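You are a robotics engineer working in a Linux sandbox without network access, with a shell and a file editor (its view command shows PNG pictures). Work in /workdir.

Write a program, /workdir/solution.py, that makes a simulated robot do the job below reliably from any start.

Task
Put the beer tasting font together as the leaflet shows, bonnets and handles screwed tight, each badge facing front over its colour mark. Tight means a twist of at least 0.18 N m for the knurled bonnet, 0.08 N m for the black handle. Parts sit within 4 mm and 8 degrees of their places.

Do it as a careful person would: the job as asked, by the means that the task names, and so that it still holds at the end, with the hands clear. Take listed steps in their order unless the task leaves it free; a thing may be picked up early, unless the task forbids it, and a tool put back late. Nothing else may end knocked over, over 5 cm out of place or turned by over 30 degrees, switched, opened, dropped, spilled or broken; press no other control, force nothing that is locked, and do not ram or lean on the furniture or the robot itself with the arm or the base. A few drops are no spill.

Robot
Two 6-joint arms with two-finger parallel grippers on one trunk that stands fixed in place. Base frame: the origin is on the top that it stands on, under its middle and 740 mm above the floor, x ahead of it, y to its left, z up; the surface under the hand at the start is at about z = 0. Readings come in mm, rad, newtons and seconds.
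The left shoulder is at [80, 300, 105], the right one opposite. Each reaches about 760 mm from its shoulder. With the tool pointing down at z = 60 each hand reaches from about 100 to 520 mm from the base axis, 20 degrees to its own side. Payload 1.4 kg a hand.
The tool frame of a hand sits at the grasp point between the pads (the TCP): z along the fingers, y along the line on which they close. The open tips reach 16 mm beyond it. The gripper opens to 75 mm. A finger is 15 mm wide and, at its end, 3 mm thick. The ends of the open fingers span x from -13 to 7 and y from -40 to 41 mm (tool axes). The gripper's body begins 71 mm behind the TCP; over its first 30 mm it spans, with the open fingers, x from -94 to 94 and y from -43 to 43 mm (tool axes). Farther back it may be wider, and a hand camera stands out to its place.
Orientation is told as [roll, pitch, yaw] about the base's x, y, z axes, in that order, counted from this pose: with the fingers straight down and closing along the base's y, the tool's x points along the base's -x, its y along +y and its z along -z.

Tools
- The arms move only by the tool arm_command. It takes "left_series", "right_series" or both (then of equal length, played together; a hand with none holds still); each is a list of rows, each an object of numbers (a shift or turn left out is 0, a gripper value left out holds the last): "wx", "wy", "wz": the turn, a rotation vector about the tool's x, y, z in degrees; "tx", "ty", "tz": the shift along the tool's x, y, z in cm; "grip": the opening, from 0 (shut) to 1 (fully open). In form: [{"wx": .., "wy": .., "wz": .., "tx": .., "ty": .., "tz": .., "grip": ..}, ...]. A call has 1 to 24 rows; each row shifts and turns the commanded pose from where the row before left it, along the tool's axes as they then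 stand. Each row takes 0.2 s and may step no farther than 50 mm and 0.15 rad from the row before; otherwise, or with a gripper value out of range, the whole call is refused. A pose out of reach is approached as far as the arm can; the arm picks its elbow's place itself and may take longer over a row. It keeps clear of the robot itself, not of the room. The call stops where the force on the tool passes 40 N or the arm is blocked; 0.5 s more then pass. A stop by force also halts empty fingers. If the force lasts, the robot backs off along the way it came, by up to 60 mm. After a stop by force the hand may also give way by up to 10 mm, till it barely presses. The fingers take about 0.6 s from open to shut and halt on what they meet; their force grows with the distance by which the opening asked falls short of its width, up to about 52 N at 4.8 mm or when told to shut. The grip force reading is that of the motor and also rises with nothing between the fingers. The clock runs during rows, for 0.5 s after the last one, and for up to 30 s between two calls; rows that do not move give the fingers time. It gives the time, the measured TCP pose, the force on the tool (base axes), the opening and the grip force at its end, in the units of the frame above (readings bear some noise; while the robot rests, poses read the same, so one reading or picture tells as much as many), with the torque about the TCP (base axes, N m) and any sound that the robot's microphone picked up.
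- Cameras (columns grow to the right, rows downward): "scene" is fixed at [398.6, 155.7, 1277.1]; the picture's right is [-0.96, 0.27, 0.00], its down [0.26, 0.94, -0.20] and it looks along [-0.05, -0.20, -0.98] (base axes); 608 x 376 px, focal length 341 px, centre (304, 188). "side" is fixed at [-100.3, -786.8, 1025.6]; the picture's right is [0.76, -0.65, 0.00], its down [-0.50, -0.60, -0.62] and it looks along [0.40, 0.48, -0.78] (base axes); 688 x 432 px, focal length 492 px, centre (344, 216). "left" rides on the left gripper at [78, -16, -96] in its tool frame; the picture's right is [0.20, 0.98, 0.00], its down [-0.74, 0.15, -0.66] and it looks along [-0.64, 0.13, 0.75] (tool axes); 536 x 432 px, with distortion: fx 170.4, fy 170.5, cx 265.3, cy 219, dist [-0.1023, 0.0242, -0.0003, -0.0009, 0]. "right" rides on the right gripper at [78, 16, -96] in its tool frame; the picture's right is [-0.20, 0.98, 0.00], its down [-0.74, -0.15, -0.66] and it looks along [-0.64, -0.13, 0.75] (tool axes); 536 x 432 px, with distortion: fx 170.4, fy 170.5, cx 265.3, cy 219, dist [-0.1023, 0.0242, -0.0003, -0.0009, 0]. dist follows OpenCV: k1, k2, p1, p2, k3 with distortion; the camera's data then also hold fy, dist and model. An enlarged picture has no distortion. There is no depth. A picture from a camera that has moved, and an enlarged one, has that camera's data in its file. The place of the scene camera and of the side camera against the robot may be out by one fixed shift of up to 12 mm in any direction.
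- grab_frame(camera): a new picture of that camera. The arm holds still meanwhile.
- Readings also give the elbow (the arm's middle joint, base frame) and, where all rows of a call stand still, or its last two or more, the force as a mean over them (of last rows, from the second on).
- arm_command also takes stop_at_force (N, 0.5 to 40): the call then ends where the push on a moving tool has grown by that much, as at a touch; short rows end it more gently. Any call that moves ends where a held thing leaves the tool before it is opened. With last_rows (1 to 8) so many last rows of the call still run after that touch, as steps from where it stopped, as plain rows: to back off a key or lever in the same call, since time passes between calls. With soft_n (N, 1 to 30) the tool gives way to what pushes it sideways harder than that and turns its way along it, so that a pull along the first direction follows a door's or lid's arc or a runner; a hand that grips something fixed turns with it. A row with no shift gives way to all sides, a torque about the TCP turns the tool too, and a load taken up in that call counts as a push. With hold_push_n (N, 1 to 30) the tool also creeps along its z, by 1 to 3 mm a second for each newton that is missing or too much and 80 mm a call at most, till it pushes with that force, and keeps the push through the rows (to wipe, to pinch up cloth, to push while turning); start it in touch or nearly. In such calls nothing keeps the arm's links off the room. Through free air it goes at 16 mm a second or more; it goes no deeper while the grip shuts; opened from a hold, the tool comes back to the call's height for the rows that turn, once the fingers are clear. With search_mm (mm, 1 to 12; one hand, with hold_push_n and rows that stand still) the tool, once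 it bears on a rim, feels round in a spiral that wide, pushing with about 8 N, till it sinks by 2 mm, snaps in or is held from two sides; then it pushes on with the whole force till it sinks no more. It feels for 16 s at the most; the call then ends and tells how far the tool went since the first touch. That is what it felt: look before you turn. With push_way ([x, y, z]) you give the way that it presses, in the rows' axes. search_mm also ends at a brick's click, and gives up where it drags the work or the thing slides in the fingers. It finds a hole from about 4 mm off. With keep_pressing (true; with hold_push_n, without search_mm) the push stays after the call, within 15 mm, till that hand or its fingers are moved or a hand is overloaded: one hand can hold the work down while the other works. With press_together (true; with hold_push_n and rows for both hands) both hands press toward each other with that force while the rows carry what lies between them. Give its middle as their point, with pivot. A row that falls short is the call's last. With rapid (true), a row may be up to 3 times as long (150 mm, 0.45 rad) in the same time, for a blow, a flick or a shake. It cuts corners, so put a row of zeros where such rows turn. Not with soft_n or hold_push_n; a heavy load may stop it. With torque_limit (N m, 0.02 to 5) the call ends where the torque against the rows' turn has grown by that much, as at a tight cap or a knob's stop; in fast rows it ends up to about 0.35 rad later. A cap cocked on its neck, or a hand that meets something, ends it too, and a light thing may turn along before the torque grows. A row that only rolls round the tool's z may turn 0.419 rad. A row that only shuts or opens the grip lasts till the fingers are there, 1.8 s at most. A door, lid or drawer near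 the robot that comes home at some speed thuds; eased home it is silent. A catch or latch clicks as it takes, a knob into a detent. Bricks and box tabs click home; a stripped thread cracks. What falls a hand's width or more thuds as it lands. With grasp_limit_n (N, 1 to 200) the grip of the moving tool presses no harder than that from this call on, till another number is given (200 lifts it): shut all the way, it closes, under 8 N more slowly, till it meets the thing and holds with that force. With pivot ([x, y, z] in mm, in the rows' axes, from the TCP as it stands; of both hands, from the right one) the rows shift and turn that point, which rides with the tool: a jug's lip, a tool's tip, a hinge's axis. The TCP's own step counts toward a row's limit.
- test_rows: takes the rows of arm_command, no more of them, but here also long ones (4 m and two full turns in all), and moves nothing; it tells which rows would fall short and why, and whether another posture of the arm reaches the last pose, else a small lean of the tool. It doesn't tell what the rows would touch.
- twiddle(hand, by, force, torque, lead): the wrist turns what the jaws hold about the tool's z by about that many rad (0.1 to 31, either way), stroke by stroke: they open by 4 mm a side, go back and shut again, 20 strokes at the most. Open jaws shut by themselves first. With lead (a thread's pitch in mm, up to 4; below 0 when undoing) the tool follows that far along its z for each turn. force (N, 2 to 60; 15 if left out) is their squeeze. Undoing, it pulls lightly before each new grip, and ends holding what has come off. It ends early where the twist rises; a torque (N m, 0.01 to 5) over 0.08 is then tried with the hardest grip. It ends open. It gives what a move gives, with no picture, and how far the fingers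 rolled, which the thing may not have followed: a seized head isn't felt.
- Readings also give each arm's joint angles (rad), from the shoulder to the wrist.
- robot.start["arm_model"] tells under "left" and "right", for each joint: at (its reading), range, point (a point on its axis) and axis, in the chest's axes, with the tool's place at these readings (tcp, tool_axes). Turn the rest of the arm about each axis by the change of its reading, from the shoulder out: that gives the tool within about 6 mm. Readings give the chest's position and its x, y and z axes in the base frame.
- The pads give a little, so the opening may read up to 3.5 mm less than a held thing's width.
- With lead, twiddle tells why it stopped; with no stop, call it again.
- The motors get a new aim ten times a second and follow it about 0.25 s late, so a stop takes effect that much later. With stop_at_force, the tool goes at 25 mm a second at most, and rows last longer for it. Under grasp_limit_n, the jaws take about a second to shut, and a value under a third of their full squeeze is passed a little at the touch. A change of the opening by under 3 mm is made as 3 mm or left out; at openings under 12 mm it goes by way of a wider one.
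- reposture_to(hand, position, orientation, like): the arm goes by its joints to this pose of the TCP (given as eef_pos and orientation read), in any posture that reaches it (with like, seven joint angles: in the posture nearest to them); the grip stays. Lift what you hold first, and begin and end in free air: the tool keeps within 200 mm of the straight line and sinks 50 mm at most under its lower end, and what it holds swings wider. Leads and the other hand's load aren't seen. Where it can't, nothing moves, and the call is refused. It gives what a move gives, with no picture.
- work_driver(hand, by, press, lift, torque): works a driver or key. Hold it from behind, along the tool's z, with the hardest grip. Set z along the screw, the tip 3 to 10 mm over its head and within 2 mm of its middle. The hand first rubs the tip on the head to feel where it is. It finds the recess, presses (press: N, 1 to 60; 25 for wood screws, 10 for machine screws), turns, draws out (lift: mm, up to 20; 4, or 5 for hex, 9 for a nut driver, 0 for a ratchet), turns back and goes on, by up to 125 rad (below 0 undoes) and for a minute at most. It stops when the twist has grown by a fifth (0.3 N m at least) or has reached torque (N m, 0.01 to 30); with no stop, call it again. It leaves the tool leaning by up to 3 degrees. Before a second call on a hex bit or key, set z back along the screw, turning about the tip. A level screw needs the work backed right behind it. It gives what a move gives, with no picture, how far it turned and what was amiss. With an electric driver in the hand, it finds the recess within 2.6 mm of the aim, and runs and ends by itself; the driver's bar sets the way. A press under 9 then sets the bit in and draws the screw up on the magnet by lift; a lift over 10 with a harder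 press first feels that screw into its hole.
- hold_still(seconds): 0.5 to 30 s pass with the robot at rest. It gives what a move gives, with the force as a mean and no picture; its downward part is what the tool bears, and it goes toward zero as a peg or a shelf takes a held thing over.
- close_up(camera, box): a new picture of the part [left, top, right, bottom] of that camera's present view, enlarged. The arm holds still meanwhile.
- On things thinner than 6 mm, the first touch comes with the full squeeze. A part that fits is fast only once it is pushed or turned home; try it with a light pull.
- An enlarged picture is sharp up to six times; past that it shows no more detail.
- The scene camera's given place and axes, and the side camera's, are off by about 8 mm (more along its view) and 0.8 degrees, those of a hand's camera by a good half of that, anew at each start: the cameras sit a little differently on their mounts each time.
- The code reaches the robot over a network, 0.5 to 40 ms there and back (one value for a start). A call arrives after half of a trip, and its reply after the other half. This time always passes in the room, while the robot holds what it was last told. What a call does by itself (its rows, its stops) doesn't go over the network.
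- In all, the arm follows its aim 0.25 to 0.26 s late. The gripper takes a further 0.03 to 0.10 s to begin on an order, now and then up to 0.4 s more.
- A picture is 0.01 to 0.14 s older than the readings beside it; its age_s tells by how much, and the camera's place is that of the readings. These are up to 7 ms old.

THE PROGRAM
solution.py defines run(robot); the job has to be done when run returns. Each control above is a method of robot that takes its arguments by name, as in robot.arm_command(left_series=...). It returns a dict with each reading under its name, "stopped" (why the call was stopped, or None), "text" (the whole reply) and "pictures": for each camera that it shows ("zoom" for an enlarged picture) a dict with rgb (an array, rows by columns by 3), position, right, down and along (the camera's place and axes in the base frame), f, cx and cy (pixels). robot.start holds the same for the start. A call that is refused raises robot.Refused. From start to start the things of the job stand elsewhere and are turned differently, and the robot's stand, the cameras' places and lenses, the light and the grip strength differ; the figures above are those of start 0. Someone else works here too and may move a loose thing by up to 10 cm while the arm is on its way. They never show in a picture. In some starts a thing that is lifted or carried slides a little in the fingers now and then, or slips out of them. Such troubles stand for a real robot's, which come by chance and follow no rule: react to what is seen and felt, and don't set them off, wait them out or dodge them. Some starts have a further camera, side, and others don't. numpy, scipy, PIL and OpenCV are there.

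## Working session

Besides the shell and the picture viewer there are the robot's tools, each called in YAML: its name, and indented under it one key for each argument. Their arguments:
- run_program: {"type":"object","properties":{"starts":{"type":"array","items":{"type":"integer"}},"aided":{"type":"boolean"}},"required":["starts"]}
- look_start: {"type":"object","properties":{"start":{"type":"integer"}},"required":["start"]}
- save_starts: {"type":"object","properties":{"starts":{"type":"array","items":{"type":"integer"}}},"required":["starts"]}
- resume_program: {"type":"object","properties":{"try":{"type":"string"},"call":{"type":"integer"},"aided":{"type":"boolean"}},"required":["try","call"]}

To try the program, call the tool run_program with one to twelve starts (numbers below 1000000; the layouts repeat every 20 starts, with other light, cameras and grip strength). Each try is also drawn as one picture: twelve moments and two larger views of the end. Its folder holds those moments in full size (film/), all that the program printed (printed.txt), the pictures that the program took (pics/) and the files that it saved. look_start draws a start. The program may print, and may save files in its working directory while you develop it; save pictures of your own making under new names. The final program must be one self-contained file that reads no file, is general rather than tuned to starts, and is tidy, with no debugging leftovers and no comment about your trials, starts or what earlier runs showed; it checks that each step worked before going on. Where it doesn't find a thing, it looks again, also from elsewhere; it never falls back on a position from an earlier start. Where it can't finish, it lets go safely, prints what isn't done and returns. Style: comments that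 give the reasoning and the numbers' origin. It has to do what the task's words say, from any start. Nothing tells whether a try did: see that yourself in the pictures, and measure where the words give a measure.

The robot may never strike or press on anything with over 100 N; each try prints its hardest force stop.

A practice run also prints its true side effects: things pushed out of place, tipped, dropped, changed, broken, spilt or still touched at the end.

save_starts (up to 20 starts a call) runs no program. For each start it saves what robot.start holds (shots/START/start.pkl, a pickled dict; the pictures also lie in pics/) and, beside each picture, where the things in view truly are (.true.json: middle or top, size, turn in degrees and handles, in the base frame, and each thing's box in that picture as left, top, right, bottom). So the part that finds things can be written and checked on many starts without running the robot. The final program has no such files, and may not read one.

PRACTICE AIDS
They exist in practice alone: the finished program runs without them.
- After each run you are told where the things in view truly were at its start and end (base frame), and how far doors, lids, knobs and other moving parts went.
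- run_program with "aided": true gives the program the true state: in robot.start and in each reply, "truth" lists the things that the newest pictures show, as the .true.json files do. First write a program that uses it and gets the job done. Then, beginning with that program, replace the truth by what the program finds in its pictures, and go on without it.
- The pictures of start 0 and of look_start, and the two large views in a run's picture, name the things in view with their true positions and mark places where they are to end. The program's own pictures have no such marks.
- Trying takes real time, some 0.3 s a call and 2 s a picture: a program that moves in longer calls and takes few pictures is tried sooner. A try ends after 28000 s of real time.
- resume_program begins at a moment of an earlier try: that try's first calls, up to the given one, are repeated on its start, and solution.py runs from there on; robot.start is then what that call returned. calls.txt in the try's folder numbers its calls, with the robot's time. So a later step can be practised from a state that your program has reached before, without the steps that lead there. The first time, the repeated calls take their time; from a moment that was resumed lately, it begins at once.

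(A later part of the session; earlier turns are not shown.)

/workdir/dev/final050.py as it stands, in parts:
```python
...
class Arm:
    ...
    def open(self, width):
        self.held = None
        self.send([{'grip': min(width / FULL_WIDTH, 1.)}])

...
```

View /tmp/m.png

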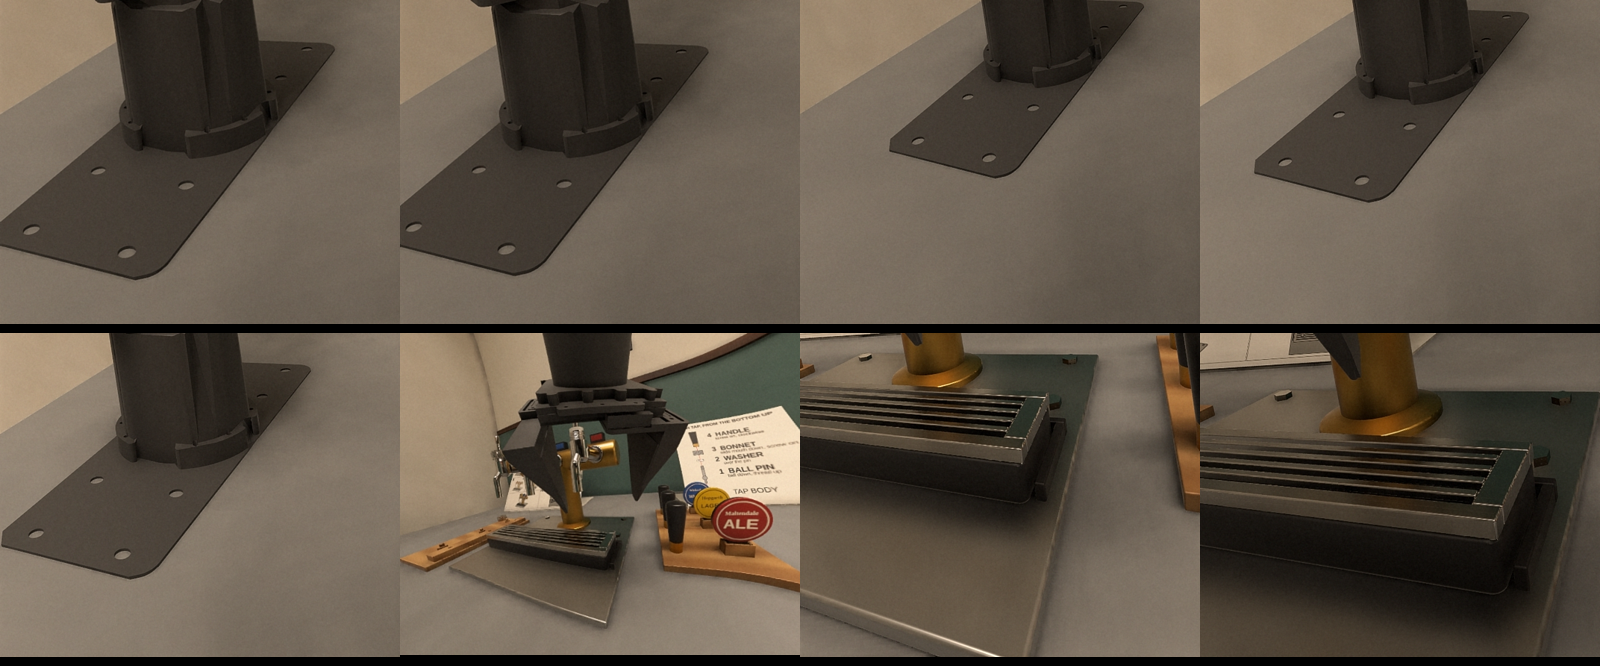

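```bash
cd /workdir; sed -n 55,135p runs/050_start129/calls.txt | awk '{printf "%s:%s:%s ", $1,$2,substr($4,1,4)}'; python3 - <<'E'
from PIL import Image, ImageDraw
import glob
fs=sorted(glob.glob('/workdir/runs/050_start129/pics/*.png'),key=lambda f:int(f.split('/')[-1].split('_')[0]))
fs=[f for f in fs if 60<int(f.split('/')[-1].split('_')[0])<160]
print(len(fs))
W=Image.new('RGB',(1920,1296))
for i,n in enumerate(fs[:48]):
    im=Image.open(n).rotate(180); im.thumbnail((240,216)); ImageDraw.Draw(im).text((2,2),n.split('/')[-1],fill='yellow'); W.paste(im,((i%8)*240,(i//8)*200))
W.save('/tmp/m.png')
E
```

```text
55:109.8:arm_ 56:109.8:grab 57:109.8:clos 58:110.8:clos 59:110.8:clos 60:110.8:clos 61:111.0:clos 62:111.0:clos 63:111.0:clos 64:111.2:clos 65:111.2:clos 66:111.2:clos 67:116.9:arm_ 68:119.0:arm_ 69:121.3:arm_ 70:123.6:arm_ 71:128.0:arm_ 72:128.0:grab 73:128.0:clos 74:128.9:clos 75:128.9:clos 76:128.9:clos 77:129.1:clos 78:129.2:clos 79:129.2:clos 80:133.8:arm_ 81:136.1:arm_ 82:138.4:arm_ 83:143.9:arm_ 84:145.4:arm_ 85:145.4:grab 86:145.4:clos 87:148.2:arm_ 88:148.2:grab 89:148.2:clos 90:149.9:clos 91:152.5:clos 92:158.9:arm_ 93:159.0:grab 94:159.0:clos 95:160.2:arm_ 96:160.2:grab 97:160.2:clos 98:161.6:arm_ 99:161.6:grab 100:161.6:clos 101:163.5:arm_ 102:164.2:arm_ 103:165.3:arm_ 104:165.3:grab 105:165.3:clos 106:166.1:arm_ 107:167.4:arm_ 108:168.8:arm_ 109:169.9:arm_ 110:169.9:grab 111:169.9:clos 112:177.2:arm_ 113:180.1:arm_ 114:180.1:grab 115:180.2:clos 116:182.2:arm_ 117:182.9:arm_ 118:183.6:arm_ 119:184.3:arm_ 120:184.3:grab 121:184.3:clos 122:185.6:arm_ 123:186.3:arm_ 124:187.0:arm_ 125:187.9:arm_ 126:188.8:arm_ 127:189.7:arm_ 128:191.2:arm_ 129:192.7:arm_ 130:193.4:arm_ 131:194.4:arm_ 132:195.5:arm_ 133:201.2:arm_ 134:205.9:arm_ 135:208.2:arm_ 39
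```

View /tmp/m.png

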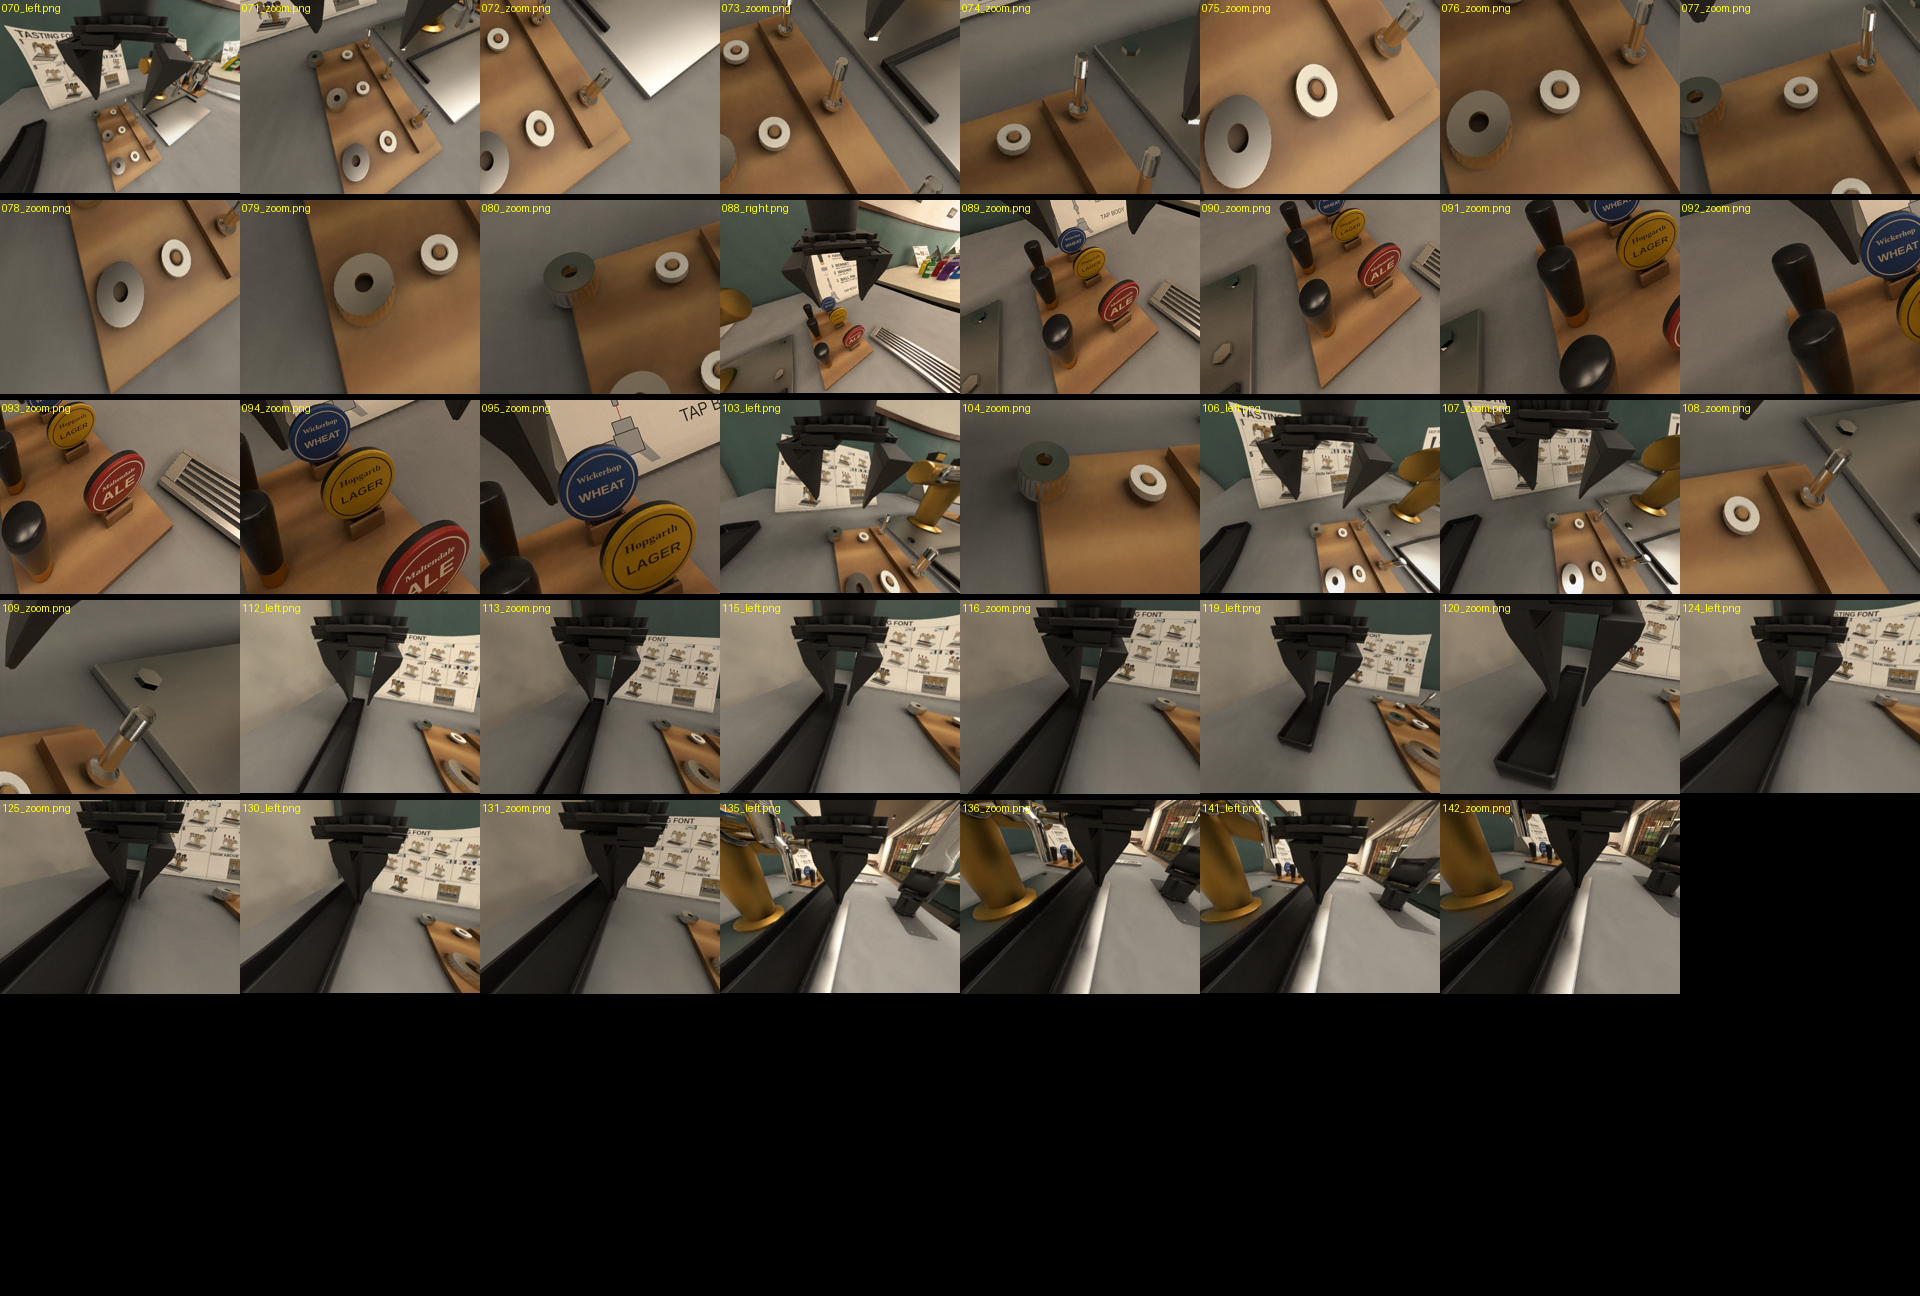

